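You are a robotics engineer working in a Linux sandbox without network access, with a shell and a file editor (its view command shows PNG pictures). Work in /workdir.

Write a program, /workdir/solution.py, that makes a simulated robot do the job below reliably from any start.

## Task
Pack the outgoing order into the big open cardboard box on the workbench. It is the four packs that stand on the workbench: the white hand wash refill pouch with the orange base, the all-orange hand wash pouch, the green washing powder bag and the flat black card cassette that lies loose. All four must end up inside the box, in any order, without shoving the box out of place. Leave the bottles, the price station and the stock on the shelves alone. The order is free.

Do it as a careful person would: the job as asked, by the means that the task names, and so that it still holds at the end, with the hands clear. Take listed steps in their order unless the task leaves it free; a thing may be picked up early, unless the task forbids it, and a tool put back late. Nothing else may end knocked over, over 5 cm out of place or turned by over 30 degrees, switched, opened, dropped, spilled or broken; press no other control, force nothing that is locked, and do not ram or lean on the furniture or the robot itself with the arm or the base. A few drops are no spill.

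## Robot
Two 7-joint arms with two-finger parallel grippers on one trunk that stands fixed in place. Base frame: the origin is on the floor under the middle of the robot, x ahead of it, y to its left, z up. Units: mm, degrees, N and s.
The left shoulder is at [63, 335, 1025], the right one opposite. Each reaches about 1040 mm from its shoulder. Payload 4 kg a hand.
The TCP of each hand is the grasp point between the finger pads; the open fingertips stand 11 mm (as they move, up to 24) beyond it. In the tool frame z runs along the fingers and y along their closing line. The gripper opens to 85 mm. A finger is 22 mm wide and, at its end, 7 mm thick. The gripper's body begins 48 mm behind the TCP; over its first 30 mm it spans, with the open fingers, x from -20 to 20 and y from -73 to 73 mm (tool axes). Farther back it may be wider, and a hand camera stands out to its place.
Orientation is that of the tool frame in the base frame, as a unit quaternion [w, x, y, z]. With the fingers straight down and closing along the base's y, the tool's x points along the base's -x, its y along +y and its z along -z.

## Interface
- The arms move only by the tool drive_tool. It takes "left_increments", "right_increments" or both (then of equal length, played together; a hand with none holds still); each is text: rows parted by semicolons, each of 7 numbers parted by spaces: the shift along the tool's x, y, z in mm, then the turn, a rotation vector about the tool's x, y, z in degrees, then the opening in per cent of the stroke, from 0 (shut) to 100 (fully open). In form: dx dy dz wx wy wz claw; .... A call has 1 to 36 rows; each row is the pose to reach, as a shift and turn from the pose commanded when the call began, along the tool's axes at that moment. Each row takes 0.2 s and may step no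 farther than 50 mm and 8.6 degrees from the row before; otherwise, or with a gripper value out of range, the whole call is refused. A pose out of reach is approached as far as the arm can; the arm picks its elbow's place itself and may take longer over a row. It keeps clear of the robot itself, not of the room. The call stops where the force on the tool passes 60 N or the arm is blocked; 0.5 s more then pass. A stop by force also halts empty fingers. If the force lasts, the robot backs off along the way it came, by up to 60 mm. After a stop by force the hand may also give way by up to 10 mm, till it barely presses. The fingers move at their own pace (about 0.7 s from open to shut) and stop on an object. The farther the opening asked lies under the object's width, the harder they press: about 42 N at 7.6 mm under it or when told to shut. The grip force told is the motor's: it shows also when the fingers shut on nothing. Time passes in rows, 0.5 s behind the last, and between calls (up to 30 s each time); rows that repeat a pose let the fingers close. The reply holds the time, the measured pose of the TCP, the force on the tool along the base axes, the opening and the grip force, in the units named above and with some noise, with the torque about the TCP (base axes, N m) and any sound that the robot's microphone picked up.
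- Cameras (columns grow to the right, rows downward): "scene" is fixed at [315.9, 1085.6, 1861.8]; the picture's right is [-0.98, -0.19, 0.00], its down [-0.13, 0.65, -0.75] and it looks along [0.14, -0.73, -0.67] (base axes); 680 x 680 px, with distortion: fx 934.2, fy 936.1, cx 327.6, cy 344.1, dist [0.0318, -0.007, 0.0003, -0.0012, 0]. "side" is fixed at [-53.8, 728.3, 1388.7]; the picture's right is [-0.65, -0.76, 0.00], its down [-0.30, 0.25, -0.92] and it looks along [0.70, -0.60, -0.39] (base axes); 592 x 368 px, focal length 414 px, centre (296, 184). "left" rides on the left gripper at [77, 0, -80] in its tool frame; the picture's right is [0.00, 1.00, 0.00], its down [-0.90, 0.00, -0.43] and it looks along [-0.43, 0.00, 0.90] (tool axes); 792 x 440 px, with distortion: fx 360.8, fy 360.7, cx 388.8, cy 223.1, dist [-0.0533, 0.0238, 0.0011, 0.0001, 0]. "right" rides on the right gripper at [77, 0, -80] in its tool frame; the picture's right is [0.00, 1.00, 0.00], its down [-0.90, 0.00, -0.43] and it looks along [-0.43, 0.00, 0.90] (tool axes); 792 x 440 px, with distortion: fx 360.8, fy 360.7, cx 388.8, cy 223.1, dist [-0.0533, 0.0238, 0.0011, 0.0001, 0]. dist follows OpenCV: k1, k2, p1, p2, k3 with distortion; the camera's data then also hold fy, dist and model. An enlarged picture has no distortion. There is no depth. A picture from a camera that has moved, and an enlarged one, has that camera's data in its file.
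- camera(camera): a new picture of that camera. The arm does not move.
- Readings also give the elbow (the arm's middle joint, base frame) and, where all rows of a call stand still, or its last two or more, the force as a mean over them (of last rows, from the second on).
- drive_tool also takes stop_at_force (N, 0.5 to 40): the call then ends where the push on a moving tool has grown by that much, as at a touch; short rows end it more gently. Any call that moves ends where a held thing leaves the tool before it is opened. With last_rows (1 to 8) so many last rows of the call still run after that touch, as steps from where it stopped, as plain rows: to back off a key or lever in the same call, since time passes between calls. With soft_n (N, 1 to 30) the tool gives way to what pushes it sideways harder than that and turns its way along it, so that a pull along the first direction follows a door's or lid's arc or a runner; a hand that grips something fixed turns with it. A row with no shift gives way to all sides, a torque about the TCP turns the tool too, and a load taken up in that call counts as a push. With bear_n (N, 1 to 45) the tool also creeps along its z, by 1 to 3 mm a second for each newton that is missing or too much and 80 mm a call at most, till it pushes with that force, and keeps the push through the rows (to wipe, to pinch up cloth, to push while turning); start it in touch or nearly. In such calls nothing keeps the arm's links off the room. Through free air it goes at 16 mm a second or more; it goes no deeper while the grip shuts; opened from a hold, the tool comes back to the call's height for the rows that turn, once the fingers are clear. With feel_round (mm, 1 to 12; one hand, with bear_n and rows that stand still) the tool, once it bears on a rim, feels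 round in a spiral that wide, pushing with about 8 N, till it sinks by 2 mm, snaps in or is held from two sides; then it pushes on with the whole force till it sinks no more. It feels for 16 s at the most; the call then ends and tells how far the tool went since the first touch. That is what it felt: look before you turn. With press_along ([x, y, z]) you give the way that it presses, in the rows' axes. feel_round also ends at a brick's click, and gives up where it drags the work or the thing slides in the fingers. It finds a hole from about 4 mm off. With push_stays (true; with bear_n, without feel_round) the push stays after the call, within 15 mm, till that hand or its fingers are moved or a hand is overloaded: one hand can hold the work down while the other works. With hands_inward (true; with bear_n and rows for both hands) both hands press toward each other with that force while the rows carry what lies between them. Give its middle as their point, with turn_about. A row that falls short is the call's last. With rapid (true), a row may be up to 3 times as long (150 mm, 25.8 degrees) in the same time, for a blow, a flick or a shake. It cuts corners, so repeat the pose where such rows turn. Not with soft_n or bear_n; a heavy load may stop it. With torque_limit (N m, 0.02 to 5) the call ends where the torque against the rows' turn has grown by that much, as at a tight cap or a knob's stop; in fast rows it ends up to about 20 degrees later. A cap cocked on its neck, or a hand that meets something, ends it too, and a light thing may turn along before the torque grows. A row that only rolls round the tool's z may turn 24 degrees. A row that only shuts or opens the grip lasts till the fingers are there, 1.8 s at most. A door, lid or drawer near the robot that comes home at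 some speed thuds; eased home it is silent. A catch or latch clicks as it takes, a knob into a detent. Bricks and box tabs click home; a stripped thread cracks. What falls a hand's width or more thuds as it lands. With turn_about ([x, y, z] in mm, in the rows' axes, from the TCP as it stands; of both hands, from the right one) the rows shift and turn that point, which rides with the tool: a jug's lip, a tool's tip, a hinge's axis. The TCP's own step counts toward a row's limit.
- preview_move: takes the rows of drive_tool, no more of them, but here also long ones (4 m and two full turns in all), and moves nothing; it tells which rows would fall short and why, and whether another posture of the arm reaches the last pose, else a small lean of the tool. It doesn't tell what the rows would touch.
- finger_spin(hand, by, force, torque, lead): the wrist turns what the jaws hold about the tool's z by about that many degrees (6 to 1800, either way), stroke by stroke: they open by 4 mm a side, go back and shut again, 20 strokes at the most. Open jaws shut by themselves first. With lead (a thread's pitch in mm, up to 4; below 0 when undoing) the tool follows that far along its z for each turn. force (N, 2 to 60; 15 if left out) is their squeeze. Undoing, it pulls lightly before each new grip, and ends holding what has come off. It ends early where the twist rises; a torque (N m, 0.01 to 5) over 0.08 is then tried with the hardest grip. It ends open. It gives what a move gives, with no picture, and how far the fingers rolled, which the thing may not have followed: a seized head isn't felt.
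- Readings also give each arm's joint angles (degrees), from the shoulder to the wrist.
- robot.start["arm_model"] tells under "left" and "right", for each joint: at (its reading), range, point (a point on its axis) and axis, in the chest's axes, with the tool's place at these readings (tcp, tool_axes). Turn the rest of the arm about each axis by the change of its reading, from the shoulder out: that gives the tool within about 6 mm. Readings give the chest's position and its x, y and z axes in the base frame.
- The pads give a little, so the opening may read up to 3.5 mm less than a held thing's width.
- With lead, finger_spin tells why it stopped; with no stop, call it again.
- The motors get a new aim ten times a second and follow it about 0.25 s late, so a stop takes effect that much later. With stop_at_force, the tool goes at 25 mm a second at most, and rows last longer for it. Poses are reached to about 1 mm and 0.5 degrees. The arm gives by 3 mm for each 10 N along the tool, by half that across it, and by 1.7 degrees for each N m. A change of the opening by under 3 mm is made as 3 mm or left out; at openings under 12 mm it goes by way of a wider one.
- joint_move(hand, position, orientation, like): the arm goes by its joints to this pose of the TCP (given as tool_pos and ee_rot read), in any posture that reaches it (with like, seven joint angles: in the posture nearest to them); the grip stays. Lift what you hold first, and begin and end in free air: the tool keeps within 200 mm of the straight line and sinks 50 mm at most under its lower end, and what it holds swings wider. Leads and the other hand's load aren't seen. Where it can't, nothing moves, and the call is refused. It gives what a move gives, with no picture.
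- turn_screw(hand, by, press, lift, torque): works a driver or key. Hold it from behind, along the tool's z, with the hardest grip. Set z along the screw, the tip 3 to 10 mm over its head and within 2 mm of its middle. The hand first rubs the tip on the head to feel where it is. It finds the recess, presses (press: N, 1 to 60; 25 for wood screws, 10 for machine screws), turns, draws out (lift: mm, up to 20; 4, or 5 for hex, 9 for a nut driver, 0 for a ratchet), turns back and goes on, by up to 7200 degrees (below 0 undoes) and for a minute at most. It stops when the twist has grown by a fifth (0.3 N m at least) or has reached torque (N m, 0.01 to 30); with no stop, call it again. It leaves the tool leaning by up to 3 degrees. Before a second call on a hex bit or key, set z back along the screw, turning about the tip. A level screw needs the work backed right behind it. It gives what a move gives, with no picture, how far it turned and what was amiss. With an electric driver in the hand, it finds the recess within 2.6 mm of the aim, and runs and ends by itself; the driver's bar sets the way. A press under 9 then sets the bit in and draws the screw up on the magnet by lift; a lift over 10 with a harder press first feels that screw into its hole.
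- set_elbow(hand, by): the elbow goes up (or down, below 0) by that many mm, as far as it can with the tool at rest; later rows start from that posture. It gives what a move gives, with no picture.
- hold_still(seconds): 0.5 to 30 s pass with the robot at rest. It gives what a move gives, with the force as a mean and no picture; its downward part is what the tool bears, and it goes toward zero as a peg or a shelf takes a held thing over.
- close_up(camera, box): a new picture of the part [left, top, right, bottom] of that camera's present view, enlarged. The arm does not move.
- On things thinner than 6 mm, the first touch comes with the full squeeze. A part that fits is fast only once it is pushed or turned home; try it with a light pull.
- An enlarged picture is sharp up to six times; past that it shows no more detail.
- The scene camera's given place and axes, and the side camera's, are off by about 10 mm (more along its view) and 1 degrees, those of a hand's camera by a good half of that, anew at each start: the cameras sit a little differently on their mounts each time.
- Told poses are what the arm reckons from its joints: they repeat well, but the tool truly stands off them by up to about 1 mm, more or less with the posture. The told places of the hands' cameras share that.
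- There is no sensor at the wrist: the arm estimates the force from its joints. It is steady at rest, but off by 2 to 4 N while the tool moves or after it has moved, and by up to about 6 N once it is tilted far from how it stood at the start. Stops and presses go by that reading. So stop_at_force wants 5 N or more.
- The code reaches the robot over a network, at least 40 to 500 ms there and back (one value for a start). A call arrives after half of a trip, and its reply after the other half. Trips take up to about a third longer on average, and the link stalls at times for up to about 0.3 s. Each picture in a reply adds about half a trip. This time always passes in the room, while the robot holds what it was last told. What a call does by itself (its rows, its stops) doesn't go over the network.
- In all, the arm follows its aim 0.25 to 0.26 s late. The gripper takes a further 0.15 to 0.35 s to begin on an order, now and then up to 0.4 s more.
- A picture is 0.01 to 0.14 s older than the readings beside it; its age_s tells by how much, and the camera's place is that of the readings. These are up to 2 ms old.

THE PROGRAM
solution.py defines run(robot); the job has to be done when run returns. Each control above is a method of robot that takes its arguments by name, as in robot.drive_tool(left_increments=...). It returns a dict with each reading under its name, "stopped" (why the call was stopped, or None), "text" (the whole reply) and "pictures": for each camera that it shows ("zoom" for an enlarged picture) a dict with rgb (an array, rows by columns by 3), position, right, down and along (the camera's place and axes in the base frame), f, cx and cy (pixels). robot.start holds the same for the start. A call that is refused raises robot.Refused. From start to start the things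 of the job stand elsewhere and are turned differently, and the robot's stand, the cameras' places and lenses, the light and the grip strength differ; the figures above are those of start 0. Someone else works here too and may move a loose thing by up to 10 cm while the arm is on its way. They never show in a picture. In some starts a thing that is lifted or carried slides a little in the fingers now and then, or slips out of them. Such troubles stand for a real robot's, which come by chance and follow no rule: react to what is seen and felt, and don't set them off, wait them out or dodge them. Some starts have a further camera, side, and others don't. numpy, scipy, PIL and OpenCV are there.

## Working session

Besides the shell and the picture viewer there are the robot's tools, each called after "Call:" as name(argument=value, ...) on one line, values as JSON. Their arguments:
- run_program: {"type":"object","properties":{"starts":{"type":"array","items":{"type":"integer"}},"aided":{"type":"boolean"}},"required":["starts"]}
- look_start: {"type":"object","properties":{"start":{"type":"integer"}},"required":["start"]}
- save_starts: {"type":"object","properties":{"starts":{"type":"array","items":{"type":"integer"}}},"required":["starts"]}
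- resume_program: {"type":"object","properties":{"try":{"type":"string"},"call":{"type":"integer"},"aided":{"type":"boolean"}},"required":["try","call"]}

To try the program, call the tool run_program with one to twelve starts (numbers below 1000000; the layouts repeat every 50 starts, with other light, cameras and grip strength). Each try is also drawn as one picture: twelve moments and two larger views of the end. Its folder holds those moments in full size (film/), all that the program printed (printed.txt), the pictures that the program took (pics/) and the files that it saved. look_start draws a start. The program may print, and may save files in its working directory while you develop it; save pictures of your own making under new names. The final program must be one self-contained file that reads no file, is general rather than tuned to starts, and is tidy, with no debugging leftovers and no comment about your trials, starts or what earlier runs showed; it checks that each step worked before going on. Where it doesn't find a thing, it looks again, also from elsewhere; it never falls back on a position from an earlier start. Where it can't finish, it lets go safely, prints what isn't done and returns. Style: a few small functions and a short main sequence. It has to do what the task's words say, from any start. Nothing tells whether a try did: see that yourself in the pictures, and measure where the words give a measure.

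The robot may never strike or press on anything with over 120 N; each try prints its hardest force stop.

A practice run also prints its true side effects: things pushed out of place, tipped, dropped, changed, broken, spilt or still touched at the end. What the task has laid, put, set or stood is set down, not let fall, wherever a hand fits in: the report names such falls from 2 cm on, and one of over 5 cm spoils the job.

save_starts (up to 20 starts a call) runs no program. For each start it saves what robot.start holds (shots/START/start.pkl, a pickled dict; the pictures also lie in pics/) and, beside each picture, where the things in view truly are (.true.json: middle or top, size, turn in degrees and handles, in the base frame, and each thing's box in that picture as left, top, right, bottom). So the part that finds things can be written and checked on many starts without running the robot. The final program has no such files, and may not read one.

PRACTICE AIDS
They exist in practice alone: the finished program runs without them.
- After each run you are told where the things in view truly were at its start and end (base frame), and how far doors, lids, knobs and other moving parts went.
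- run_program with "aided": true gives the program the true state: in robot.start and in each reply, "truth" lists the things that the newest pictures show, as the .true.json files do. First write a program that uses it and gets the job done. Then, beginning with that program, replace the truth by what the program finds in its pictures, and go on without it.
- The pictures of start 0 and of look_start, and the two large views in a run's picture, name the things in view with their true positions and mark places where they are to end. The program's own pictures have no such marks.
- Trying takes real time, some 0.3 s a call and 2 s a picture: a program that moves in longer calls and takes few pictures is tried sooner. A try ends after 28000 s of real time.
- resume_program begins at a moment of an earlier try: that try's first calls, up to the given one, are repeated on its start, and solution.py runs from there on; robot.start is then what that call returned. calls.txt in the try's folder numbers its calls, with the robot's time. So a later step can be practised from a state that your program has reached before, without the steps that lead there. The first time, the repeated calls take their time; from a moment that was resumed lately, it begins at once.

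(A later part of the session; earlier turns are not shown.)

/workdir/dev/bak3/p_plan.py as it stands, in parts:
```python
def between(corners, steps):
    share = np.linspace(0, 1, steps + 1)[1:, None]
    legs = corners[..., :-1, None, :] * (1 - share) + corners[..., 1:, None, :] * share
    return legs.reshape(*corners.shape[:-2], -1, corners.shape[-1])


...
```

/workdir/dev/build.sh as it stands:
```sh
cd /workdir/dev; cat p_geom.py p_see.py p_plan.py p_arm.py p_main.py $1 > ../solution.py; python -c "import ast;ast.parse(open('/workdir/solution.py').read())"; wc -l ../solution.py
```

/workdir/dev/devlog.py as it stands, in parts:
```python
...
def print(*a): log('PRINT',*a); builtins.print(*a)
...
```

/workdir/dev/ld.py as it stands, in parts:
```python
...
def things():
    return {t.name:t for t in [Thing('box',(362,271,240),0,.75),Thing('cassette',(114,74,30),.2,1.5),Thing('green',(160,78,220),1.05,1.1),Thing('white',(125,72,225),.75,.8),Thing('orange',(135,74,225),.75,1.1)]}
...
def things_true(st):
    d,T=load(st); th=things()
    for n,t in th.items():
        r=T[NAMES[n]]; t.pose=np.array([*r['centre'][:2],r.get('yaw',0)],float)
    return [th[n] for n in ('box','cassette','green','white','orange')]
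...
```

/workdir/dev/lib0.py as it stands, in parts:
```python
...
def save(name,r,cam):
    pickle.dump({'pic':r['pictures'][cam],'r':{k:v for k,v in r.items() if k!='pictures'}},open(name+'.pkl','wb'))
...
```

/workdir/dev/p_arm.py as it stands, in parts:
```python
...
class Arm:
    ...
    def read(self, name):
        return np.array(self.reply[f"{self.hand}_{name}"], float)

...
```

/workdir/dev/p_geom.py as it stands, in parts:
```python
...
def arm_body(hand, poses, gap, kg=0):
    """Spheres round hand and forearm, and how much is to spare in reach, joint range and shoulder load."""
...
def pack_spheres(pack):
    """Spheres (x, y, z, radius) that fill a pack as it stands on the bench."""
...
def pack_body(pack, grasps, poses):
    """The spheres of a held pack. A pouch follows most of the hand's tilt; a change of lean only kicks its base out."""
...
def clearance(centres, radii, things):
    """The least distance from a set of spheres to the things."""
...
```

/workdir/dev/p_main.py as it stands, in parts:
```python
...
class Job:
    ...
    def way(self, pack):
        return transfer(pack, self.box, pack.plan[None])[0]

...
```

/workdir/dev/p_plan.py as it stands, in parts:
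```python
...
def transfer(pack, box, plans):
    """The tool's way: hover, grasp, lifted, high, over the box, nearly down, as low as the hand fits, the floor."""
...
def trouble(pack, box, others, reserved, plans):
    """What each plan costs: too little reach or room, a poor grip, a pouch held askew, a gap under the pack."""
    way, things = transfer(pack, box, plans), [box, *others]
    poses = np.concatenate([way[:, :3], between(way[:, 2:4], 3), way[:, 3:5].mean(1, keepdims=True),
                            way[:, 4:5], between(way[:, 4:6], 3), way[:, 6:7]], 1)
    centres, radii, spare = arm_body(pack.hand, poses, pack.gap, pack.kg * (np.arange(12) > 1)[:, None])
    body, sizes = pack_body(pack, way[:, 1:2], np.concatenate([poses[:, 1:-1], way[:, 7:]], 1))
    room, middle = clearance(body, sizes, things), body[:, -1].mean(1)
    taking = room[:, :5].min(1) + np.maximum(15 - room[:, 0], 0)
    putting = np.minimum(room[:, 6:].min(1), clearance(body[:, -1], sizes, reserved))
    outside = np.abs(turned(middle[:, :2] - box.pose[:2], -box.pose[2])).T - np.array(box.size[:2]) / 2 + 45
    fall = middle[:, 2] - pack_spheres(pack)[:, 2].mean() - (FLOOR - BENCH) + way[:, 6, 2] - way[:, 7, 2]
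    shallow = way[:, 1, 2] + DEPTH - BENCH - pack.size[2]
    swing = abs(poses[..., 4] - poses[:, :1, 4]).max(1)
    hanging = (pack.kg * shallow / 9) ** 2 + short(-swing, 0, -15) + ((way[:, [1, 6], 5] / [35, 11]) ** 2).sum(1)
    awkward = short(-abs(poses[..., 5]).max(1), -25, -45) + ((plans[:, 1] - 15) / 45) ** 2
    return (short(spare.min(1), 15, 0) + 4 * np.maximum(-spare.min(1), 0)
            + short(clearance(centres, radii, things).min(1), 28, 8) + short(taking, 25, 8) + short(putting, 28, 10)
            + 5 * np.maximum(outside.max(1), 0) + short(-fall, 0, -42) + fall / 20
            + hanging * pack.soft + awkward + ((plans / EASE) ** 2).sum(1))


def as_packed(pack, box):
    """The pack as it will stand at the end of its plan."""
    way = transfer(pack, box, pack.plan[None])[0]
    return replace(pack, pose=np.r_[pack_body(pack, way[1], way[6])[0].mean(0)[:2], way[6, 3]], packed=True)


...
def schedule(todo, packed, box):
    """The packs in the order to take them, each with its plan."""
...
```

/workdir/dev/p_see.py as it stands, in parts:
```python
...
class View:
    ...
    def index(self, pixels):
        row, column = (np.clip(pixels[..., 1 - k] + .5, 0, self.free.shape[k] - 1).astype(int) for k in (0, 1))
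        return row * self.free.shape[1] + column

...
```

```bash
cd /workdir/dev; grep -E "^    (take|carry|pack_next|still)" ../runs/111_start519/log.txt | sed -E 's/ j=\[[^]]*\]//; s/ err=\[[^]]*\]//' | cut -c1-190 | head -52; cat t_plan3.py; cat t_slip.py | head -40
```

```text
    take t=80 l [473.7 543.3 869.7 -28.8  23.2  -0.3] F=[0.  0.8 1. ] w=85.2 sw=4 
    still_there t=84 l [473.1 541.9 809.8 -28.8  23.2   0.1] F=[ 1.9 -0.6  1.8] w=85.2 sw=7 
    take t=86 l [474.  540.6 783.8 -29.4  23.2   0.2] F=[ 0.3 -0.3  1.3] w=85.2 sw=9 
    take t=88 l [473.2 540.7 783.7 -29.3  23.5   0.1] F=[0.2 0.4 0.4] w=74.0 sw=9 
    carry t=91 l [ 465.4  537.1 1057.1  -29.5   21.3   -2.5] F=[ 2.5  0.5 -1.7] w=74.0 sw=2 ext=1:1 uvz=[ 1 -1 -8] box=[600.0, 23.0]-117.0 
    carry t=93 l [ 534.6  401.  1056.3  -17.6   22.7   -2.1][-26.4  -2.3  -1.1] F=[ 0.4  1.  -0.4] w=61.2 sw=2 ext=-34:-34 uvz=[ -34   18 -281] box=[600.0, 23.0]-117.0 STOP row 7 (left hand)
    pack_next t=94 l [ 534.6  400.8 1056.5  -17.6   22.7   -2.1] F=[ 0.2  1.2 -0.3] w=85.2 sw=2 
    pack_next t=97 l [ 534.2  400.9 1084.8  -17.6   22.7   -2.1] F=[0.9 0.3 0.6] w=85.2 sw=2 
    take t=166 l [503.4 431.3 868.6 -22.6  22.5  -0.1] F=[ 1.8 -0.3  0.1] w=85.2 sw=5 
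    still_there t=170 l [504.1 430.5 810.2 -22.5  22.5  -0. ] F=[ 1.6 -0.5 -0.5] w=85.2 sw=10 
    take t=172 l [503.  429.9 784.6 -22.   23.    0.4] F=[0.9 1.1 0.4] w=85.2 sw=14 
    take t=174 l [502.9 429.7 784.1 -22.   23.    0.5] F=[1.4 0.4 2.1] w=74.0 sw=14 
    carry t=176 l [512.2 432.5 940.2 -22.   22.4  -0.2] F=[ 0.5 -1.1  0.2] w=23.5 sw=1 ext=3:3 uvz=[   3    1 -165] box=[600.0, 23.0]-117.0 STOP row 7 (left hand): the held thing left the to
    pack_next t=178 l [512.4 432.7 940.1 -22.   22.4  -0.2] F=[ 1.  -1.2 -0.1] w=85.2 sw=1 
    pack_next t=181 l [ 511.8  432.6 1085.5  -22.    22.4   -0.2] F=[ 0.5 -0.4  1.2] w=85.2 sw=0 
    take t=244 l [512.1 434.1 869.3 -23.7  23.2   0. ] F=[-0.6  0.5  0.9] w=85.2 sw=5 
    still_there t=248 l [511.  433.8 809.7 -22.8  23.1   0.3] F=[-0.4 -0.5 -0.2] w=85.2 sw=10 
    take t=250 l [512.1 433.2 784.1 -23.3  23.   -0.1] F=[-2.5  0.4  3. ] w=85.2 sw=13 
    take t=252 l [512.2 433.1 784.3 -23.4  23.   -0.1] F=[-0.7  0.6  2.2] w=74.0 sw=13 
    carry t=254 l [511.  433.1 907.5 -23.   22.5  -0.5] F=[-0.5 -0.4 -0.2] w=0.5 sw=2 ext=2:2 uvz=[   2   -2 -132] box=[600.0, 23.0]-117.0 STOP row 6 (left hand): the held thing left the too
    pack_next t=256 l [511.2 433.  907.7 -23.   22.5  -0.5] F=[-0.4 -0.6 -0.2] w=85.2 sw=2 
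    pack_next t=258 l [ 511.1  433.1 1084.5  -22.9   22.5   -0.5] F=[-0.5  0.5 -0.1] w=85.2 sw=0 
    take t=322 l [503.2 434.2 868.6 -22.8  22.9   0. ] F=[-1.1  0.6  1.9] w=85.2 sw=4 
    still_there t=325 l [503.9 433.4 810.7 -22.8  22.9   0. ] F=[-0.5 -1.2  1.4] w=85.2 sw=10 
    take t=328 l [504.2 433.6 783.6 -22.8  22.9   0. ] F=[-0.1 -0.2  1.7] w=85.2 sw=13 
    take t=329 l [504.3 433.5 783.8 -22.8  23.    0. ] F=[0.2 0.  1.4] w=74.0 sw=13 
    carry t=331 l [499.  431.8 879.7 -23.1  22.7  -0.2] F=[-0.7 -0.4  1.7] w=2.0 sw=4 ext=7:7 uvz=[   7    1 -105] box=[600.0, 23.0]-117.0 STOP row 5 (left hand): the held thing left the too
    pack_next t=333 l [499.1 431.9 879.7 -23.1  22.7  -0.2] F=[-0.7 -0.3  1.6] w=85.2 sw=4 
    pack_next t=336 l [ 498.8  432.4 1084.8  -23.1   22.7   -0.2] F=[-0.9 -0.1  1. ] w=85.2 sw=1 
    take t=406 l [497.4 434.4 869.3 -21.5  24.1  -0. ] F=[ 0.2 -0.3  1.1] w=85.2 sw=4 
    still_there t=410 l [495.6 433.2 810.4 -21.6  24.1  -0.1] F=[ 0.  -2.2  0.4] w=85.2 sw=11 
    take t=412 l [496.5 432.6 784.  -21.1  24.1   0. ] F=[ 0.6  0.5 -0.8] w=85.2 sw=16 
    take t=414 l [496.4 432.7 784.2 -21.1  24.1   0. ] F=[ 0.4  0.8 -0.7] w=74.0 sw=16 
    carry t=416 l [495.5 433.  921.7 -21.3  26.    1. ][ 0.1 -2.1 -1.6] F=[-0.6  0.2 -1.1] w=0.0 sw=2 ext=-0:-0 uvz=[   0    2 -147] box=[600.0, 23.0]-117.0 STOP row 7 (left hand): the held 
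    pack_next t=418 l [495.6 432.9 921.8 -21.3  26.    1. ] F=[-0.6  0.2 -1.1] w=85.2 sw=2 
    pack_next t=421 l [ 495.4  432.7 1085.4  -21.2   26.     1.1] F=[-0.3 -0.1 -0.4] w=85.2 sw=0 
    take t=491 l [486.2 440.1 868.7 -24.9  18.5  -0.1] F=[ 1.5 -0.2  0.7] w=85.2 sw=2 
    still_there t=495 l [485.7 439.1 809.8 -25.9  18.5   0.2] F=[-0.9 -0.7  0.2] w=85.2 sw=6 
    take t=497 l [486.3 439.7 784.  -26.   18.5  -0.2] F=[ 0.  -0.8 -0.3] w=85.2 sw=8 
    take t=499 l [486.3 439.7 784.2 -26.2  18.5  -0.2] F=[-0.3 -0.7 -0.2] w=74.0 sw=8 
    carry t=502 l [ 488.1  439.6 1058.9  -25.6   23.5    4.1] F=[-0.3  1.2 -1.6] w=74.0 sw=1 ext=12:12 uvz=[12  1 -8] box=[600.0, 23.0]-117.0 
    carry t=506 l [ 683.4   95.  1056.8    6.7   13.9    2.9] F=[-0.9  1.2 -1.3] w=74.0 sw=2 ext=10:10 uvz=[ 10   1 -10] box=[600.0, 23.0]-117.0 
    pack_next t=525 l [ 683.8   94.5 1059.     6.7   13.8    2.5] F=[-0.1  0.4 -1. ] w=85.2 sw=1 
    pack_next t=527 l [ 684.    94.5 1085.3    6.7   13.8    2.5] F=[0.1 0.3 0.3] w=85.2 sw=1 
    take t=559 r [ 678.5 -382.1 1025.6  -54.8   16.5    2.5] F=[0.4 1.3 0.2] w=55.2 sw=0 
    take t=564 r [ 677.8 -382.5  941.3  -54.6   16.6    2.1] F=[1.3 0.7 1.3] w=55.2 sw=1 
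    take t=566 r [ 677.9 -382.6  940.8  -54.4   16.4    2. ] F=[0.1 1.5 0.9] w=2.8 sw=1 
    carry t=570 r [ 671.6 -383.  1212.8  -54.7   18.     4.4] F=[ 2.2  2.1 -8. ] w=1.5 sw=0 ext=-72:68 uvz=[  3   4 -78] box=[600.0, 23.0]-117.0 
    carry t=574 r [ 627.6  -59.5 1211.9   35.9   18.3   -2.9] F=[ 0.9  0.7 -6.7] w=2.0 sw=-16 ext=-73:70 uvz=[  3  -4 -83] box=[600.0, 23.0]-117.0 
    pack_next t=602 r [ 627.3  -59.3 1212.    35.9   18.2   -2.9] F=[0.2 2.1 1.3] w=54.8 sw=-16 
    pack_next t=603 r [ 627.3  -59.3 1212.    35.9   18.2   -2.9] F=[0.2 2.  1.3] w=84.8 sw=-16 
    take t=636 r [ 482.7 -432.9 1022.3  -85.3    5.5    0.8] F=[3.4 2.9 1.1] w=54.8 sw=-0 
import sys,time
from ld import *
N="shallow spare spare2 hand taking putting outside lean swing fall lean2 tilt reg".split()
S=open("p_plan.py").read(); exec(S[S.index("def trouble"):S.index("SPREAD =")].replace("def trouble","def TR").replace("sum(terms)","terms"))
def one(st):
    T=things_true(st)
    box=T[0]; t=time.process_time(); o,c=schedule(T[1:],[],box)
    txt=f'{st:2d} box {box.pose.round()} cost {c:.1f} {time.process_time()-t:.0f}s\n'
    spots=[as_packed(p,box) for p in o]
    for k,p in enumerate(o):
        w=transfer(p,box,p.plan[None])[0]
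        tr=TR(p,box,spots[:k]+o[k+1:],spots[k+1:],p.plan[None])
        txt+=f'    {p.name[0]} d{BENCH+p.size[2]-w[1,2]:.0f} t{w[[1,3,4,6],4].round()} l{w[[1,3,4,6],5].round()} uv{p.plan[6:8].round()} drop{max(p.plan[11],0):.0f} '+' '.join(f'{n}={x[0]:.1f}' for n,x in zip(N,tr) if x[0]>.5)+'\n'
    return txt[:-1].replace('.]',']').replace('. ',' ')
if __name__=='__main__':
    from multiprocessing import Pool
    L=list(map(int,sys.argv[1:])) or range(40)
    with Pool(2) as P:
        for r in P.imap(one,L): print(r,flush=True)
import re,glob
for d in sorted(glob.glob('/workdir/runs/0[4567]*')):
    try: L=open(d+'/log.txt').read().split('\n')
    except: continue
    for k,l in enumerate(L):
        if l.startswith('CARRY') and l.endswith('False'):
            j=k-1
            while j>0 and not L[j].startswith('WAY'): j-=1
            print(d.split('/')[-1],l,L[j][:40])
            for x in L[j+1:k][:4]:
                m=re.search(r'(\w+) t=(\d+) \w (\[[^\]]*\]).*w=(\S+).*?(uvz=\[[^\]]*\])?[^S]*(STOP.*)?$',x)
                u=re.search(r'uvz=\[[^\]]*\]',x)
                if m: print('     ',m[1],m[2],re.sub(' +',' ',m[3]),m[4],u[0] if u else '',(m[6] or '')[:50])
```

```bash
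cd /workdir/dev; cat ld.py; cat t_lee2.py; ls ../shots | wc -l; ls ../shots | tr '\n' ' '
```

```text
from common import *
import time,sys
for f in ('p_geom','p_plan','p_see'): exec(open(f'/workdir/dev/{f}.py').read())
def things():
    return {t.name:t for t in [Thing('box',(362,271,240),0,.75),Thing('cassette',(114,74,30),.2,1.5),Thing('green',(160,78,220),1.05,1.1),Thing('white',(125,72,225),.75,.8),Thing('orange',(135,74,225),.75,1.1)]}
def survey(d):
    cams={h:Camera() for h in SIDE}; rs=[rec(f'{d}/sv_{h}_{k}.pkl') for h in SIDE for k in range(4)]
    views=[View(r['pic'],cams[r['hand']]) for r in rs]; key='/workdir/dev/out/cam_'+d.split('/')[-1]+'.pkl'
    if os.path.exists(key):
        for c,v in zip(cams.values(),pickle.load(open(key,'rb'))): c.offset,c.wood=v
    else:
        calibrate(views,list(cams.values())); pickle.dump([(c.offset,c.wood) for c in cams.values()],open(key,'wb'))
    return cams,views,rs[-1]
def perr(p,t):
    u,v=turned(p[:2]-t[:2],-t[2]); return np.array([u,v,wrap(p[2]-t[2],180)])
def things_true(st):
    d,T=load(st); th=things()
    for n,t in th.items():
        r=T[NAMES[n]]; t.pose=np.array([*r['centre'][:2],r.get('yaw',0)],float)
    return [th[n] for n in ('box','cassette','green','white','orange')]
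def full(d):
    """cameras and first-tour views of a full run, with true things"""
    cams={h:Camera() for h in SIDE}; st=pickle.load(open(d+'/v000_start.pkl','rb'))
    rs=[rec(f) for f in sorted(glob.glob(d+'/v*_tour.pkl'))[:8]]
    views=[View(st[h]|{'rgb':cv2.imdecode(st[h]['rgb'],1)},cams[h]) for h in SIDE]+[View(r['pic'],cams[r['hand']]) for r in rs]
    key='/workdir/dev/out/cam2_'+d.split('/')[-1]+'.pkl'
    if os.path.exists(key):
        for c,v in zip(cams.values(),pickle.load(open(key,'rb'))): c.__dict__.update(v)
    else:
        calibrate(views,list(cams.values())); pickle.dump([c.__dict__ for c in cams.values()],open(key,'wb'))
    T=things()
    for n,t in T.items(): t.pose=tp(rs[-1],n)
    return cams,views,T
def fulls(*runs): return sorted(os.path.dirname(f) for r in runs for f in glob.glob(f'/workdir/runs/{r}*/v008_tour.pkl'))
import sys,time
import ld
from ld import *
from t_lee import margins
def sides(spot,things):
    t=np.radians(np.arange(0,360,10)); e=np.c_[72*np.cos(t),39*np.sin(t),0*t+790]
    return np.array([next((o for o in range(0,100) if clearance(placed(e+[0,s*o,0],spot.pose),0,things)<0),100) for s in(1,-1)])
def one(a):
    st,(k,kick)=a; ld.KICK=kick; T=things_true(st); box=T[0]; T[2].leeway=k; t=time.process_time(); o=schedule(T[1:],[],box)
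    sp=[as_packed(p,box) for p in o]; c=max(trouble(p,box,sp[:k]+o[k+1:],[],p.plan[None])[0] for k,p in enumerate(o))
    sp=[as_packed(replace(p,leeway=0),box) for p in o]
    g=[p.name for p in o].index('green'); M=np.array([margins(p,box,sp[:k]+o[k+1:]) for k,p in enumerate(o)])
    w=transfer(o[g],box,o[g].plan[None])[0]; x=w[6,5]-w[1,5]; bound=18+11*np.tanh(np.array([x,-x])/5)
    return st,k+kick,c,time.process_time()-t,g,(sides(sp[g],[box])-bound).min(),(sides(sp[g],sp[:g]+sp[g+1:])-bound).min(),*M[:,:3].min(0),M[g,3],M[:,4].max()
if __name__=='__main__':
    from multiprocessing import Pool
    K=[(int(k.split('.')[0]),float('.'+k.split('.')[1])) for k in sys.argv[1].split(',')]; L=list(map(int,sys.argv[2:])) or range(50)
    with Pool(2) as P: R=np.array(P.map(one,[(s,k) for s in L for k in K],1))
    np.save('out/lee_'+sys.argv[1]+'.npy',R)
50
0 1 10 11 12 13 14 15 16 17 18 19 2 20 21 22 23 24 25 26 27 28 29 3 30 31 32 33 34 35 36 37 38 39 4 40 41 42 43 44 45 46 47 48 49 5 6 7 8 9 
```

```bash
cd /workdir/dev; cat > t_dense.py <<'E'
import sys,time
import ld
from ld import *
SRC=open('p_plan.py').read()
def variant(n):
    s=SRC[SRC.index('def trouble'):SRC.index('def as_packed')]
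    s=s.replace('between(way[:, 4:6], 3)',f'between(way[:, 4:6], {n})').replace('np.arange(12)',f'np.arange({9+n})')
    exec(s,ld.__dict__)
def dense(p,box,others):
    w=transfer(p,box,p.plan[None])[0]; out=[]
    for a,b in((2,3),(3,4),(4,5)):
        poses=between(w[a:b+1],30); body,s=pack_body(p,w[1:2],poses); c,r,sp=arm_body(p.hand,poses,p.gap,p.kg)
        out+=[clearance(body,s,[box]).min(),clearance(body,s,others).min() if others else 99,clearance(c,r,[box,*others]).min(),sp.min()]
    return out
def one(a):
    st,n=a; variant(n); T=things_true(st); box=T[0]; T[2].leeway=22; t=time.process_time(); o=ld.schedule(T[1:],[],box); t=time.process_time()-t
    sp=[as_packed(p,box) for p in o]; c=max(ld.trouble(p,box,sp[:k]+o[k+1:],[],p.plan[None])[0] for k,p in enumerate(o))
    D=np.array([dense(p,box,sp[:k]+o[k+1:]) for k,p in enumerate(o)])
    return st,n,c,t,*D.min(0)
if __name__=='__main__':
    from multiprocessing import Pool
    K=list(map(int,sys.argv[1].split(','))); L=list(map(int,sys.argv[2:])) or range(50)
    with Pool(2) as P: R=np.array(P.map(one,[(s,k) for s in L for k in K],1))
    np.save('out/dense.npy',R); np.set_printoptions(precision=1,suppress=True,linewidth=200)
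    print('cost time | lift: pack-box pack-others hand spare | across | down')
    for k in K:
        r=R[R[:,1]==k]; print(k,'median',np.median(r[:,2:],0)); print('  p10',np.percentile(r[:,2:],10,0)); print('  min',r[:,2:].min(0)); print('  max',r[:,2:4].max(0))
        print('  worst',[(int(x[0]),round(x[2],1),round(x[12])) for x in r[np.argsort(-r[:,2])[:10]]])
        print('  tight',[(int(x[0]),round(x[12])) for x in r[np.argsort(r[:,12])[:10]]])
E
export OMP_NUM_THREADS=1; time python t_dense.py 3,5
```

```text
Still running in the background as job /tmp/bash_jobs.1000/09aabb3bc7ba (pid 23879).
```

```bash
cat /tmp/bash_jobs.1000/09aabb3bc7ba/std*
```

```text
real	10m13.709s
user	18m21.720s
sys	1m37.363s
cost time | lift: pack-box pack-others hand spare | across | down
3 median [  3.1   5.3  85.1 101.3  76.5  14.3  29.9  46.4  41.3  10.2  10.7  11.7  21.2  10.8]
  p10 [ 1.6  2.5 24.7 57.1 33.8  8.9 29.6 40.  39.7  3.3  3.8  7.9 11.5  2. ]
  min [  1.3   1.7  13.7  41.3  21.    5.8  21.4  39.8  37.2  -4.7 -10.9  -3.    7.8   0.4]
  max [30.5 37.9]
  worst [(38, np.float64(30.5), -11), (24, np.float64(24.1), -3), (15, np.float64(14.9), 2), (35, np.float64(11.8), 7), (22, np.float64(11.6), 4), (31, np.float64(10.6), 8), (36, np.float64(8.2), 4), (30, np.float64(8.1), 7), (8, np.float64(7.4), 10), (18, np.float64(6.4), 10)]
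  tight [(38, -11), (24, -3), (15, 2), (5, 3), (22, 4), (36, 4), (35, 7), (30, 7), (33, 8), (45, 8)]
5 median [  3.1   6.6  85.3 103.   73.3  14.5  29.9  49.   41.1  10.5  10.2  10.7  23.    9.9]
  p10 [ 1.8  2.6 26.3 52.6 40.   8.6 29.7 40.2 39.4  2.9  5.6  8.4 15.9  1.8]
  min [  1.    2.   16.2  42.4  23.6   2.8  22.5  39.9  38.6   0.  -12.1  -5.1   8.4   0.1]
  max [30.5 45.1]
  worst [(38, np.float64(30.5), -12), (24, np.float64(19.8), -3), (22, np.float64(14.0), 8), (15, np.float64(13.5), 4), (31, np.float64(11.1), 6), (35, np.float64(10.4), 9), (30, np.float64(10.2), 7), (36, np.float64(9.9), 5), (9, np.float64(8.6), 6), (8, np.float64(8.1), 10)]
  tight [(38, -12), (24, -3), (15, 4), (36, 5), (9, 6), (31, 6), (30, 7), (22, 8), (48, 8), (41, 8)]
```

```bash
cd /workdir/dev; grep -E "loc v1[5-8]|^WAY" ../runs/110_start509/log.txt | head -0; grep -E "loc v1[5-8]|^WAY" ../runs/111_start526/log.txt | cut -c1-170; cat > t_one.py <<'E'
from ld import *
np.set_printoptions(precision=1,suppress=True,linewidth=200)
T=things(); box=T['box']; box.pose=np.array([667,114,-71.5]); p=T['white']; p.pose=np.array([809,-279,-72.]); p.plan=np.array([-17,19,14,-4,25,13,108,-19,-37,0,-2,-1,69,5.])
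w=transfer(p,box,p.plan[None])[0]; print(w)
poses=between(w[4:6],15); body,s=pack_body(p,w[1:2],poses)
print(clearance(body,s,[box]))
print(pack_spheres(p))
E
python t_one.py; ls ../runs/111_start526/film | head -20
```

```text
WAY [591 469 784  47  25   0] [ 634  224 1064   54   17   13] [625 226 790  54  23   0] [625 226 790  54  23   0] gf 39.3
  loc v16 white n=2 [ 808.3 -278.8  -71.8] s=0.90 was [ 808.2 -277.4  -72.3] err [-0.4 -0.7 -1.8] z872
  loc v17 white n=1 [ 805.5 -272.6  -72.8] s=0.93 was [ 808.3 -278.8  -71.8] err [-7.2 -1.5 -2.8] z872
WAY [ 801 -281  942  -72   19   13] [ 624  -27 1215   -8   23    2] [685   9 948  -8  19  -1] [685   9 948  -8  19  -1] gf 34.5
WAY [ 570 -264  938  -61   10    2] [ 595   67 1211  -28   14   20] [604  79 946 -28   5   1] [604  79 946 -28   5   1] gf 35.0
WAY [789 500 937  27  18  -6] [ 674  133 1209  -75   21   10] [705 125 943 -75  17   4] [705 125 943 -75  17   4] gf 38.3
[[ 801.6 -281.4 1027.3  -72.    19.    13.6]
 [ 801.6 -281.4  942.3  -72.    19.    13.6]
 [ 776.7 -283.2  982.3  -72.    19.    13.6]
 [ 769.9 -285.4 1214.4  -72.    22.1   26.2]
 [ 622.6  -28.7 1214.9   -8.3   23.     1.8]
 [ 683.3    6.2  987.3   -8.3   19.    -1.2]
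 [ 683.3    6.2  947.3   -8.3   19.    -1.2]
 [ 683.3    6.2  947.3   -8.3   19.    -1.2]]
[19.4 11.3 11.9 15.9 19.8 20.9 21.9 23.  24.1 25.1 26.2 27.3 28.3 29.4 30.5]
[[-14.5   0.  796.   36. ]
 [-14.5   0.  796.   36. ]
 [-14.5   0.  845.   36. ]
 [ 14.5   0.  796.   36. ]
 [ 14.5   0.  796.   36. ]
 [ 14.5   0.  845.   36. ]
 [-50.5   0.  772.   12. ]
 [ 50.5   0.  772.   12. ]
 [-52.5   0.  975.   12. ]
 [-52.5   0.  920.   12. ]
 [-52.5   0.  855.   12. ]
 [ 52.5   0.  975.   12. ]
 [ 52.5   0.  920.   12. ]
 [ 52.5   0.  855.   12. ]]
00_0s.png
01_24s.png
02_60s.png
03_84s.png
04_110s.png
05_131s.png
06_156s.png
07_186s.png
08_233s.png
09_274s.png
10_304s.png
11_344s.png
```

```bash
cd /workdir/dev; sed -i 's/between(way\[:, 4:6\], 3)/between(way[:, 4:6], 5)/; s/np.arange(12) > 1/np.arange(14) > 1/' p_plan.py; diff bak8/p_plan.py p_plan.py; sh build.sh devlog.py
```

```text
62,63c62,63
<                             way[:, 4:5], between(way[:, 4:6], 3), way[:, 6:7]], 1)
<     centres, radii, spare = arm_body(pack.hand, poses, pack.gap, pack.kg * (np.arange(12) > 1)[:, None])
---
>                             way[:, 4:5], between(way[:, 4:6], 5), way[:, 6:7]], 1)
>     centres, radii, spare = arm_body(pack.hand, poses, pack.gap, pack.kg * (np.arange(14) > 1)[:, None])
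1003 ../solution.py
```

Call:
run_program(starts=[528,529,531,532,533,535,536], aided=true)

```text
start 528: the program ran to its end; ended at 359 s after 139 calls; force stops 0; side effects: none; picture: runs/112_start528/film.png
truly, at the start (base frame, mm): card cassette middle [540.0, 456.0, 775.0], turned 30.0 degrees; open cardboard box middle [774.0, 76.0, 880.0], turned -156.0 degrees; sandal hand wash pouch middle [489.0, -394.0, 872.0], turned 87.0 degrees; washing powder bag middle [691.0, 414.0, 870.0], turned -97.0 degrees; hand wash refill pouch middle [775.0, -309.0, 872.0], turned -87.0 degrees
truly, at the end (base frame, mm): card cassette middle [835.0, 34.0, 781.0], turned -1.0 degrees; open cardboard box middle [774.0, 76.0, 880.0], turned -156.0 degrees; sandal hand wash pouch middle [652.0, 82.0, 877.0]; washing powder bag middle [826.0, 168.0, 875.0]; hand wash refill pouch middle [691.0, -4.0, 877.0]
truly, parts that move: price station power key slides from 0 (shut) to 2 (open) mm: -0 at the start, -0 to -0 on the way, -0 at the end; price station lid turns from 0 (shut) to 92 (open) degrees: -0 at the start, -0 to -0 on the way, -0 at the end; left workbench drawer slides from 0 (shut) to 475 (open) mm: 0 at the start, 0 to 0 on the way, 0 at the end; middle workbench drawer slides from 0 (shut) to 475 (open) mm: 0 at the start, 0 to 0 on the way, 0 at the end; price station print key slides from 0 (shut) to 2 (open) mm: -0 at the start, -0 to -0 on the way, -0 at the end; right workbench drawer slides from 0 (shut) to 475 (open) mm: 0 at the start, 0 to 0 on the way, 0 at the end

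start 529: the program ran to its end; ended at 370 s after 139 calls; force stops 0; side effects: none; picture: runs/112_start529/film.png
truly, at the start (base frame, mm): card cassette middle [463.0, 431.0, 775.0], turned -78.0 degrees; open cardboard box middle [636.0, 63.0, 880.0], turned 11.0 degrees; sandal hand wash pouch middle [505.0, -495.0, 872.0], turned 90.0 degrees; washing powder bag middle [776.0, 399.0, 870.0], turned 28.0 degrees; hand wash refill pouch middle [652.0, -281.0, 872.0], turned -140.0 degrees
truly, at the end (base frame, mm): card cassette middle [729.0, 82.0, 781.0], turned 126.0 degrees; open cardboard box middle [636.0, 63.0, 880.0], turned 11.0 degrees; sandal hand wash pouch middle [527.0, -9.0, 878.0]; washing powder bag middle [549.0, 119.0, 875.0]; hand wash refill pouch middle [651.0, 9.0, 877.0]
truly, parts that move: left workbench drawer slides from 0 (shut) to 475 (open) mm: 0 at the start, 0 to 0 on the way, 0 at the end; middle workbench drawer slides from 0 (shut) to 475 (open) mm: 0 at the start, 0 to 0 on the way, 0 at the end; price station power key slides from 0 (shut) to 2 (open) mm: -0 at the start, -0 to -0 on the way, -0 at the end; price station lid turns from 0 (shut) to 92 (open) degrees: -0 at the start, -0 to -0 on the way, -0 at the end; right workbench drawer slides from 0 (shut) to 475 (open) mm: 0 at the start, 0 to 0 on the way, 0 at the end; price station print key slides from 0 (shut) to 2 (open) mm: -0 at the start, -0 to -0 on the way, -0 at the end

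start 531: the program ran to its end; ended at 406 s after 143 calls; force stops 0; side effects: none; picture: runs/112_start531/film.png
truly, at the start (base frame, mm): card cassette middle [488.0, 156.0, 775.0], turned 89.0 degrees; open cardboard box middle [829.0, -26.0, 880.0], turned 80.0 degrees; sandal hand wash pouch middle [435.0, -627.0, 872.0], turned -96.0 degrees; washing powder bag middle [544.0, 418.0, 870.0], turned 108.0 degrees; hand wash refill pouch middle [642.0, -458.0, 872.0], turned -121.0 degrees
truly, at the end (base frame, mm): card cassette middle [871.0, -44.0, 781.0], turned 156.0 degrees; open cardboard box middle [829.0, -26.0, 880.0], turned 79.0 degrees; sandal hand wash pouch middle [841.0, -148.0, 877.0]; washing powder bag middle [807.0, 102.0, 875.0]; hand wash refill pouch middle [735.0, -104.0, 877.0]
truly, parts that move: price station power key slides from 0 (shut) to 2 (open) mm: -0 at the start, -0 to -0 on the way, -0 at the end; price station lid turns from 0 (shut) to 92 (open) degrees: -0 at the start, -0 to -0 on the way, -0 at the end; price station print key slides from 0 (shut) to 2 (open) mm: -0 at the start, -0 to -0 on the way, -0 at the end

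start 532: the program ran to its end; ended at 336 s after 141 calls; force stops 0; side effects: none; picture: runs/112_start532/film.png
truly, at the start (base frame, mm): card cassette middle [571.0, 438.0, 775.0], turned 13.0 degrees; open cardboard box middle [650.0, 45.0, 880.0], turned -58.0 degrees; sandal hand wash pouch middle [513.0, -552.0, 872.0], turned 77.0 degrees; washing powder bag middle [778.0, 392.0, 870.0], turned -160.0 degrees; hand wash refill pouch middle [733.0, -318.0, 872.0], turned -37.0 degrees
truly, at the end (base frame, mm): card cassette middle [586.0, 49.0, 781.0], turned -22.0 degrees; open cardboard box middle [650.0, 44.0, 880.0], turned -58.0 degrees; sandal hand wash pouch middle [709.0, 18.0, 878.0]; washing powder bag middle [660.0, 170.0, 875.0]; hand wash refill pouch middle [644.0, -81.0, 877.0]
truly, parts that move: price station power key slides from 0 (shut) to 2 (open) mm: -0 at the start, -0 to -0 on the way, -0 at the end; price station lid turns from 0 (shut) to 92 (open) degrees: -0 at the start, -0 to -0 on the way, -0 at the end; price station print key slides from 0 (shut) to 2 (open) mm: -0 at the start, -0 to -0 on the way, -0 at the end

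start 533: the program ran to its end; ended at 375 s after 140 calls; force stops 0; side effects: none; picture: runs/112_start533/film.png
truly, at the start (base frame, mm): card cassette middle [501.0, 505.0, 775.0], turned -17.0 degrees; open cardboard box middle [834.0, 76.0, 880.0], turned -89.0 degrees; sandal hand wash pouch middle [491.0, -271.0, 872.0], turned 107.0 degrees; washing powder bag middle [698.0, 381.0, 870.0], turned -133.0 degrees; hand wash refill pouch middle [698.0, -339.0, 872.0], turned 100.0 degrees
truly, at the end (base frame, mm): card cassette middle [895.0, 36.0, 781.0], turned -35.0 degrees; open cardboard box middle [834.0, 76.0, 880.0], turned -89.0 degrees; sandal hand wash pouch middle [794.0, -25.0, 878.0]; washing powder bag middle [815.0, 191.0, 875.0]; hand wash refill pouch middle [786.0, 79.0, 877.0]
truly, parts that move: price station power key slides from 0 (shut) to 2 (open) mm: -0 at the start, -0 to -0 on the way, -0 at the end; price station lid turns from 0 (shut) to 92 (open) degrees: -0 at the start, -0 to -0 on the way, -0 at the end; price station print key slides from 0 (shut) to 2 (open) mm: -0 at the start, -0 to -0 on the way, -0 at the end

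start 535: the program ran to its end; ended at 486 s after 176 calls; force stops 0; side effects: none; picture: runs/112_start535/film.png
truly, at the start (base frame, mm): card cassette middle [757.0, 335.0, 775.0], turned 99.0 degrees; open cardboard box middle [857.0, 99.0, 880.0], turned 0.0 degrees; sandal hand wash pouch middle [544.0, -563.0, 872.0], turned 45.0 degrees; washing powder bag middle [868.0, 515.0, 870.0], turned 165.0 degrees; hand wash refill pouch middle [826.0, -335.0, 872.0], turned 174.0 degrees
truly, at the end (base frame, mm): card cassette middle [925.0, 41.0, 781.0], turned 161.0 degrees; open cardboard box middle [857.0, 99.0, 880.0], turned 0.0 degrees; sandal hand wash pouch middle [791.0, 26.0, 877.0]; washing powder bag middle [813.0, 173.0, 874.0]; hand wash refill pouch middle [745.0, 96.0, 875.0]
truly, parts that move: price station power key slides from 0 (shut) to 2 (open) mm: -0 at the start, -0 to -0 on the way, -0 at the end; price station lid turns from 0 (shut) to 92 (open) degrees: -0 at the start, -0 to -0 on the way, -0 at the end; price station print key slides from 0 (shut) to 2 (open) mm: -0 at the start, -0 to -0 on the way, -0 at the end

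start 536: the program ran to its end; ended at 432 s after 141 calls; force stops 0; side effects: none; picture: runs/112_start536/film.png
truly, at the start (base frame, mm): card cassette middle [516.0, 297.0, 775.0], turned -25.0 degrees; open cardboard box middle [841.0, 5.0, 880.0], turned -159.0 degrees; sandal hand wash pouch middle [539.0, -483.0, 872.0], turned 59.0 degrees; washing powder bag middle [754.0, 442.0, 870.0], turned 27.0 degrees; hand wash refill pouch middle [692.0, -473.0, 872.0], turned 122.0 degrees
truly, at the end (base frame, mm): card cassette middle [830.0, -37.0, 781.0], turned -15.0 degrees; open cardboard box middle [841.0, 5.0, 880.0], turned -159.0 degrees; sandal hand wash pouch middle [687.0, 17.0, 878.0]; washing powder bag middle [820.0, 71.0, 875.0]; hand wash refill pouch middle [787.0, -120.0, 877.0]
truly, parts that move: left workbench drawer slides from 0 (shut) to 475 (open) mm: 0 at the start, 0 to 0 on the way, 0 at the end; middle workbench drawer slides from 0 (shut) to 475 (open) mm: 0 at the start, 0 to 0 on the way, 0 at the end; price station power key slides from 0 (shut) to 2 (open) mm: -0 at the start, -0 to -0 on the way, -0 at the end; price station lid turns from 0 (shut) to 92 (open) degrees: -0 at the start, -0 to -0 on the way, -0 at the end; price station print key slides from 0 (shut) to 2 (open) mm: -0 at the start, -0 to -0 on the way, -0 at the end
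```

```bash
cd /workdir/dev; python sm.py 112
```

```text
112_start528 T P4.6/22s C1.8 c1.8 c1.6 ✓ P4.5/7s W0.9 w0.7!v17[7.0, 4.0, -3.0] ✓ O1.3 o1.2 ✓ G1.3 g1.2 ✓ sw15 c:1.7/2,1.8/1,1.8/1,1.7/2 w:0.3/13,0.3/13,0.5/4 o:0.7/3,0.6/15 g:0.9/2
112_start529 T C1.8 c1.7 c1.4 ✓ W0.9 w0.7 ✓ P6.6/13s O1.2 o1.1 ✓ G1.3 g1.4 ✓ sw37 c:1.8/3,1.7/1,1.7/2,1.7/3 w:0.7/3,0.7/4,0.7/4 o:0.7/4,0.7/3 g:0.9/3
112_start531 T S:orange0.40[1.0, 3.0, -4.0] P7.0/32s C1.8 c1.8 c1.3 ✓ P6.6/21s W0.9 w0.7 ✓ P7.0/17s O1.3 o1.1 short@carryt=276[-7.0, 2.0, -0.0] ✓ P6.7/6s G1.6 g1.1 ✓ sw29 c:1.7/0,1.8/3,1.7/3,1.7/1 w:0.5/1,0.4/7,0.7/3 o:0.8/2,1.1/3 g:1.0/3
112_start532 T C1.8 c1.6 c1.3 ✓ W0.8 w0.7 ✓ O1.3 o1.2!v22[7.0, 0.0, -2.0] ✓ G1.4 g1.1 ✓ sw29 c:1.2/1,1.3/2,1.3/2,1.1/1 w:0.7/5,0.7/6,0.6/5 o:0.8/3,0.9/2 g:1.1/2
112_start533 T P6.3/31s C1.8 c1.8 c1.4 ✓ P5.2/12s W0.9 w0.8 ✓ P4.3/5s O1.2 o0.9 ✓ P4.5/2s G1.2 g1.4 ✓ sw28 c:1.7/3,1.7/3,1.7/3,1.7/3 w:0.5/3,0.4/3,0.5/14 o:0.6/6,0.8/2 g:0.8/1
112_start535 T P7.1/34s C1.8 c1.7 c1.5 ✓ P6.7/20s W0.8 w0.6 ✓ P6.2/12s O1.2 o0.7 STOP@carryt=271(slip) CARRY orange✗ T P6.0/12s G1.2 g1.0 ✓ P6.2/5s O0.9 o0.9 ✓ sw19 c:1.7/1,1.7/2,1.6/1,1.6/2 w:0.3/8,0.3/9,0.4/5,0.4/2 g:0.7/3,0.8/1 o:0.5/3
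112_start536 T P14.2/33s C1.8 c1.8 c1.5 ✓ P14.6/24s W0.8 w0.7 ✓ P14.2/17s O1.4 o1.0 ✓ P12.6/10s G1.2 g1.2!v27[6.0, -3.0, -1.0] ✓ sw13 c:1.6/2,1.7/0,1.5/1,1.3/2 w:0.6/4,0.6/4,1.0/3 o:0.9/19,0.5/4 g:1.1/7
```

Call:
run_program(starts=[537,538,539,540,541,542,543], aided=true)

```text
start 537: the program ran to its end; ended at 349 s after 141 calls; force stops 0; side effects: none; picture: runs/113_start537/film.png
truly, at the start (base frame, mm): card cassette middle [563.0, 454.0, 775.0], turned -113.0 degrees; open cardboard box middle [705.0, 81.0, 880.0], turned -100.0 degrees; sandal hand wash pouch middle [551.0, -479.0, 872.0], turned 75.0 degrees; washing powder bag middle [779.0, 443.0, 870.0], turned 93.0 degrees; hand wash refill pouch middle [743.0, -376.0, 872.0], turned -149.0 degrees
truly, at the end (base frame, mm): card cassette middle [780.0, 137.0, 781.0], turned -125.0 degrees; open cardboard box middle [705.0, 81.0, 880.0], turned -100.0 degrees; sandal hand wash pouch middle [654.0, 50.0, 878.0]; washing powder bag middle [654.0, 185.0, 875.0]; hand wash refill pouch middle [750.0, 4.0, 877.0]
truly, parts that move: price station power key slides from 0 (shut) to 2 (open) mm: -0 at the start, -0 to -0 on the way, -0 at the end; left workbench drawer slides from 0 (shut) to 475 (open) mm: 0 at the start, 0 to 0 on the way, 0 at the end; middle workbench drawer slides from 0 (shut) to 475 (open) mm: 0 at the start, 0 to 0 on the way, 0 at the end; price station lid turns from 0 (shut) to 92 (open) degrees: -0 at the start, -0 to -0 on the way, -0 at the end; price station print key slides from 0 (shut) to 2 (open) mm: -0 at the start, -0 to -0 on the way, -0 at the end; right workbench drawer slides from 0 (shut) to 475 (open) mm: 0 at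 the start, 0 to 0 on the way, 0 at the end

start 538: the program ran to its end; ended at 407 s after 142 calls; force stops 0; side effects: none; picture: runs/113_start538/film.png
truly, at the start (base frame, mm): card cassette middle [520.0, 496.0, 775.0], turned -5.0 degrees; open cardboard box middle [917.0, 77.0, 880.0], turned 75.0 degrees; sandal hand wash pouch middle [524.0, -343.0, 872.0], turned 30.0 degrees; washing powder bag middle [720.0, 556.0, 870.0], turned 97.0 degrees; hand wash refill pouch middle [726.0, -272.0, 872.0], turned -125.0 degrees
truly, at the end (base frame, mm): card cassette middle [981.0, 42.0, 781.0], turned -12.0 degrees; open cardboard box middle [914.0, 74.0, 880.0], turned 77.0 degrees; sandal hand wash pouch middle [834.0, 32.0, 877.0]; washing powder bag middle [882.0, 163.0, 875.0]; hand wash refill pouch middle [865.0, -36.0, 877.0]
truly, parts that move: price station power key slides from 0 (shut) to 2 (open) mm: -0 at the start, -0 to -0 on the way, -0 at the end; price station lid turns from 0 (shut) to 92 (open) degrees: -0 at the start, -0 to -0 on the way, -0 at the end; left workbench drawer slides from 0 (shut) to 475 (open) mm: 0 at the start, 0 to 0 on the way, 0 at the end; price station print key slides from 0 (shut) to 2 (open) mm: -0 at the start, -0 to -0 on the way, -0 at the end; middle workbench drawer slides from 0 (shut) to 475 (open) mm: 0 at the start, 0 to 0 on the way, 0 at the end; right workbench drawer slides from 0 (shut) to 475 (open) mm: 0 at the start, 0 to 0 on the way, 0 at the end

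start 539: the program ran to its end; ended at 435 s after 141 calls; force stops 0; side effects: none; picture: runs/113_start539/film.png
truly, at the start (base frame, mm): card cassette middle [509.0, 350.0, 775.0], turned -50.0 degrees; open cardboard box middle [786.0, 62.0, 880.0], turned -168.0 degrees; sandal hand wash pouch middle [610.0, -588.0, 872.0], turned 111.0 degrees; washing powder bag middle [844.0, 511.0, 870.0], turned 91.0 degrees; hand wash refill pouch middle [726.0, -305.0, 872.0], turned -149.0 degrees
truly, at the end (base frame, mm): card cassette middle [821.0, 5.0, 781.0], turned -13.0 degrees; open cardboard box middle [786.0, 62.0, 880.0], turned -168.0 degrees; sandal hand wash pouch middle [691.0, 97.0, 877.0]; washing powder bag middle [830.0, 116.0, 875.0]; hand wash refill pouch middle [693.0, -21.0, 877.0]
truly, parts that move: price station power key slides from 0 (shut) to 2 (open) mm: -0 at the start, -0 to -0 on the way, -0 at the end; price station lid turns from 0 (shut) to 92 (open) degrees: -0 at the start, -0 to -0 on the way, -0 at the end; price station print key slides from 0 (shut) to 2 (open) mm: -0 at the start, -0 to -0 on the way, -0 at the end

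start 540: the program ran to its end; ended at 367 s after 141 calls; force stops 0; side effects: none; picture: runs/113_start540/film.png
truly, at the start (base frame, mm): card cassette middle [590.0, 468.0, 775.0], turned 137.0 degrees; open cardboard box middle [778.0, -23.0, 880.0], turned 7.0 degrees; sandal hand wash pouch middle [491.0, -370.0, 872.0], turned -159.0 degrees; washing powder bag middle [787.0, 330.0, 870.0], turned -164.0 degrees; hand wash refill pouch middle [711.0, -434.0, 872.0], turned -11.0 degrees
truly, at the end (base frame, mm): card cassette middle [872.0, 50.0, 781.0], turned -161.0 degrees; open cardboard box middle [778.0, -23.0, 880.0], turned 7.0 degrees; sandal hand wash pouch middle [859.0, -59.0, 878.0]; washing powder bag middle [675.0, -72.0, 875.0]; hand wash refill pouch middle [721.0, 40.0, 877.0]
truly, parts that move: price station power key slides from 0 (shut) to 2 (open) mm: -0 at the start, -0 to -0 on the way, -0 at the end; price station lid turns from 0 (shut) to 92 (open) degrees: -0 at the start, -0 to -0 on the way, -0 at the end; price station print key slides from 0 (shut) to 2 (open) mm: -0 at the start, -0 to -0 on the way, -0 at the end

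start 541: the program ran to its end; ended at 679 s after 219 calls; force stops 0; side effects: none; picture: runs/113_start541/film.png
truly, at the start (base frame, mm): card cassette middle [487.0, 309.0, 775.0], turned 157.0 degrees; open cardboard box middle [587.0, -8.0, 880.0], turned 89.0 degrees; sandal hand wash pouch middle [654.0, -326.0, 872.0], turned 1.0 degrees; washing powder bag middle [654.0, 440.0, 870.0], turned 120.0 degrees; hand wash refill pouch middle [707.0, -454.0, 872.0], turned 9.0 degrees
truly, at the end (base frame, mm): card cassette middle [527.0, -101.0, 781.0], turned 94.0 degrees; open cardboard box middle [587.0, -16.0, 880.0], turned 90.0 degrees; sandal hand wash pouch middle [650.0, -94.0, 877.0]; washing powder bag middle [615.0, 57.0, 875.0]; hand wash refill pouch middle [526.0, 94.0, 877.0]
truly, parts that move: price station power key slides from 0 (shut) to 2 (open) mm: -0 at the start, -0 to -0 on the way, -0 at the end; price station lid turns from 0 (shut) to 92 (open) degrees: -0 at the start, -0 to -0 on the way, -0 at the end; price station print key slides from 0 (shut) to 2 (open) mm: -0 at the start, -0 to -0 on the way, -0 at the end

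start 542: the program ran to its end; ended at 352 s after 143 calls; force stops 0; side effects: none; picture: runs/113_start542/film.png
truly, at the start (base frame, mm): card cassette middle [715.0, 586.0, 775.0], turned -10.0 degrees; open cardboard box middle [673.0, 139.0, 880.0], turned 15.0 degrees; sandal hand wash pouch middle [488.0, -315.0, 872.0], turned -30.0 degrees; washing powder bag middle [813.0, 443.0, 870.0], turned -84.0 degrees; hand wash refill pouch middle [687.0, -225.0, 872.0], turned -82.0 degrees
truly, at the end (base frame, mm): card cassette middle [753.0, 116.0, 781.0], turned -15.0 degrees; open cardboard box middle [673.0, 139.0, 880.0], turned 15.0 degrees; sandal hand wash pouch middle [754.0, 210.0, 801.0]; washing powder bag middle [546.0, 139.0, 859.0]; hand wash refill pouch middle [608.0, 51.0, 877.0]
truly, parts that move: price station power key slides from 0 (shut) to 2 (open) mm: -0 at the start, -0 to -0 on the way, -0 at the end; price station lid turns from 0 (shut) to 92 (open) degrees: -0 at the start, -0 to -0 on the way, -0 at the end; left workbench drawer slides from 0 (shut) to 475 (open) mm: 0 at the start, 0 to 0 on the way, 0 at the end; middle workbench drawer slides from 0 (shut) to 475 (open) mm: 0 at the start, 0 to 0 on the way, 0 at the end; price station print key slides from 0 (shut) to 2 (open) mm: -0 at the start, -0 to -0 on the way, -0 at the end; right workbench drawer slides from 0 (shut) to 475 (open) mm: 0 at the start, 0 to 0 on the way, 0 at the end

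start 543: the program ran to its end; ended at 403 s after 141 calls; force stops 0; side effects: none; picture: runs/113_start543/film.png
truly, at the start (base frame, mm): card cassette middle [573.0, 468.0, 775.0], turned 11.0 degrees; open cardboard box middle [775.0, 79.0, 880.0], turned 87.0 degrees; sandal hand wash pouch middle [536.0, -117.0, 872.0], turned 109.0 degrees; washing powder bag middle [800.0, 399.0, 870.0], turned -104.0 degrees; hand wash refill pouch middle [694.0, -269.0, 872.0], turned -57.0 degrees
truly, at the end (base frame, mm): card cassette middle [725.0, 116.0, 781.0], turned -49.0 degrees; open cardboard box middle [775.0, 79.0, 880.0], turned 87.0 degrees; sandal hand wash pouch middle [819.0, -17.0, 878.0]; washing powder bag middle [842.0, 191.0, 875.0]; hand wash refill pouch middle [701.0, -36.0, 877.0]
truly, parts that move: price station power key slides from 0 (shut) to 2 (open) mm: -0 at the start, -0 to -0 on the way, -0 at the end; price station lid turns from 0 (shut) to 92 (open) degrees: -0 at the start, -0 to -0 on the way, -0 at the end; left workbench drawer slides from 0 (shut) to 475 (open) mm: 0 at the start, 0 to 0 on the way, 0 at the end; middle workbench drawer slides from 0 (shut) to 475 (open) mm: 0 at the start, 0 to 0 on the way, 0 at the end; price station print key slides from 0 (shut) to 2 (open) mm: -0 at the start, -0 to -0 on the way, -0 at the end; right workbench drawer slides from 0 (shut) to 475 (open) mm: 0 at the start, 0 to 0 on the way, 0 at the end
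```

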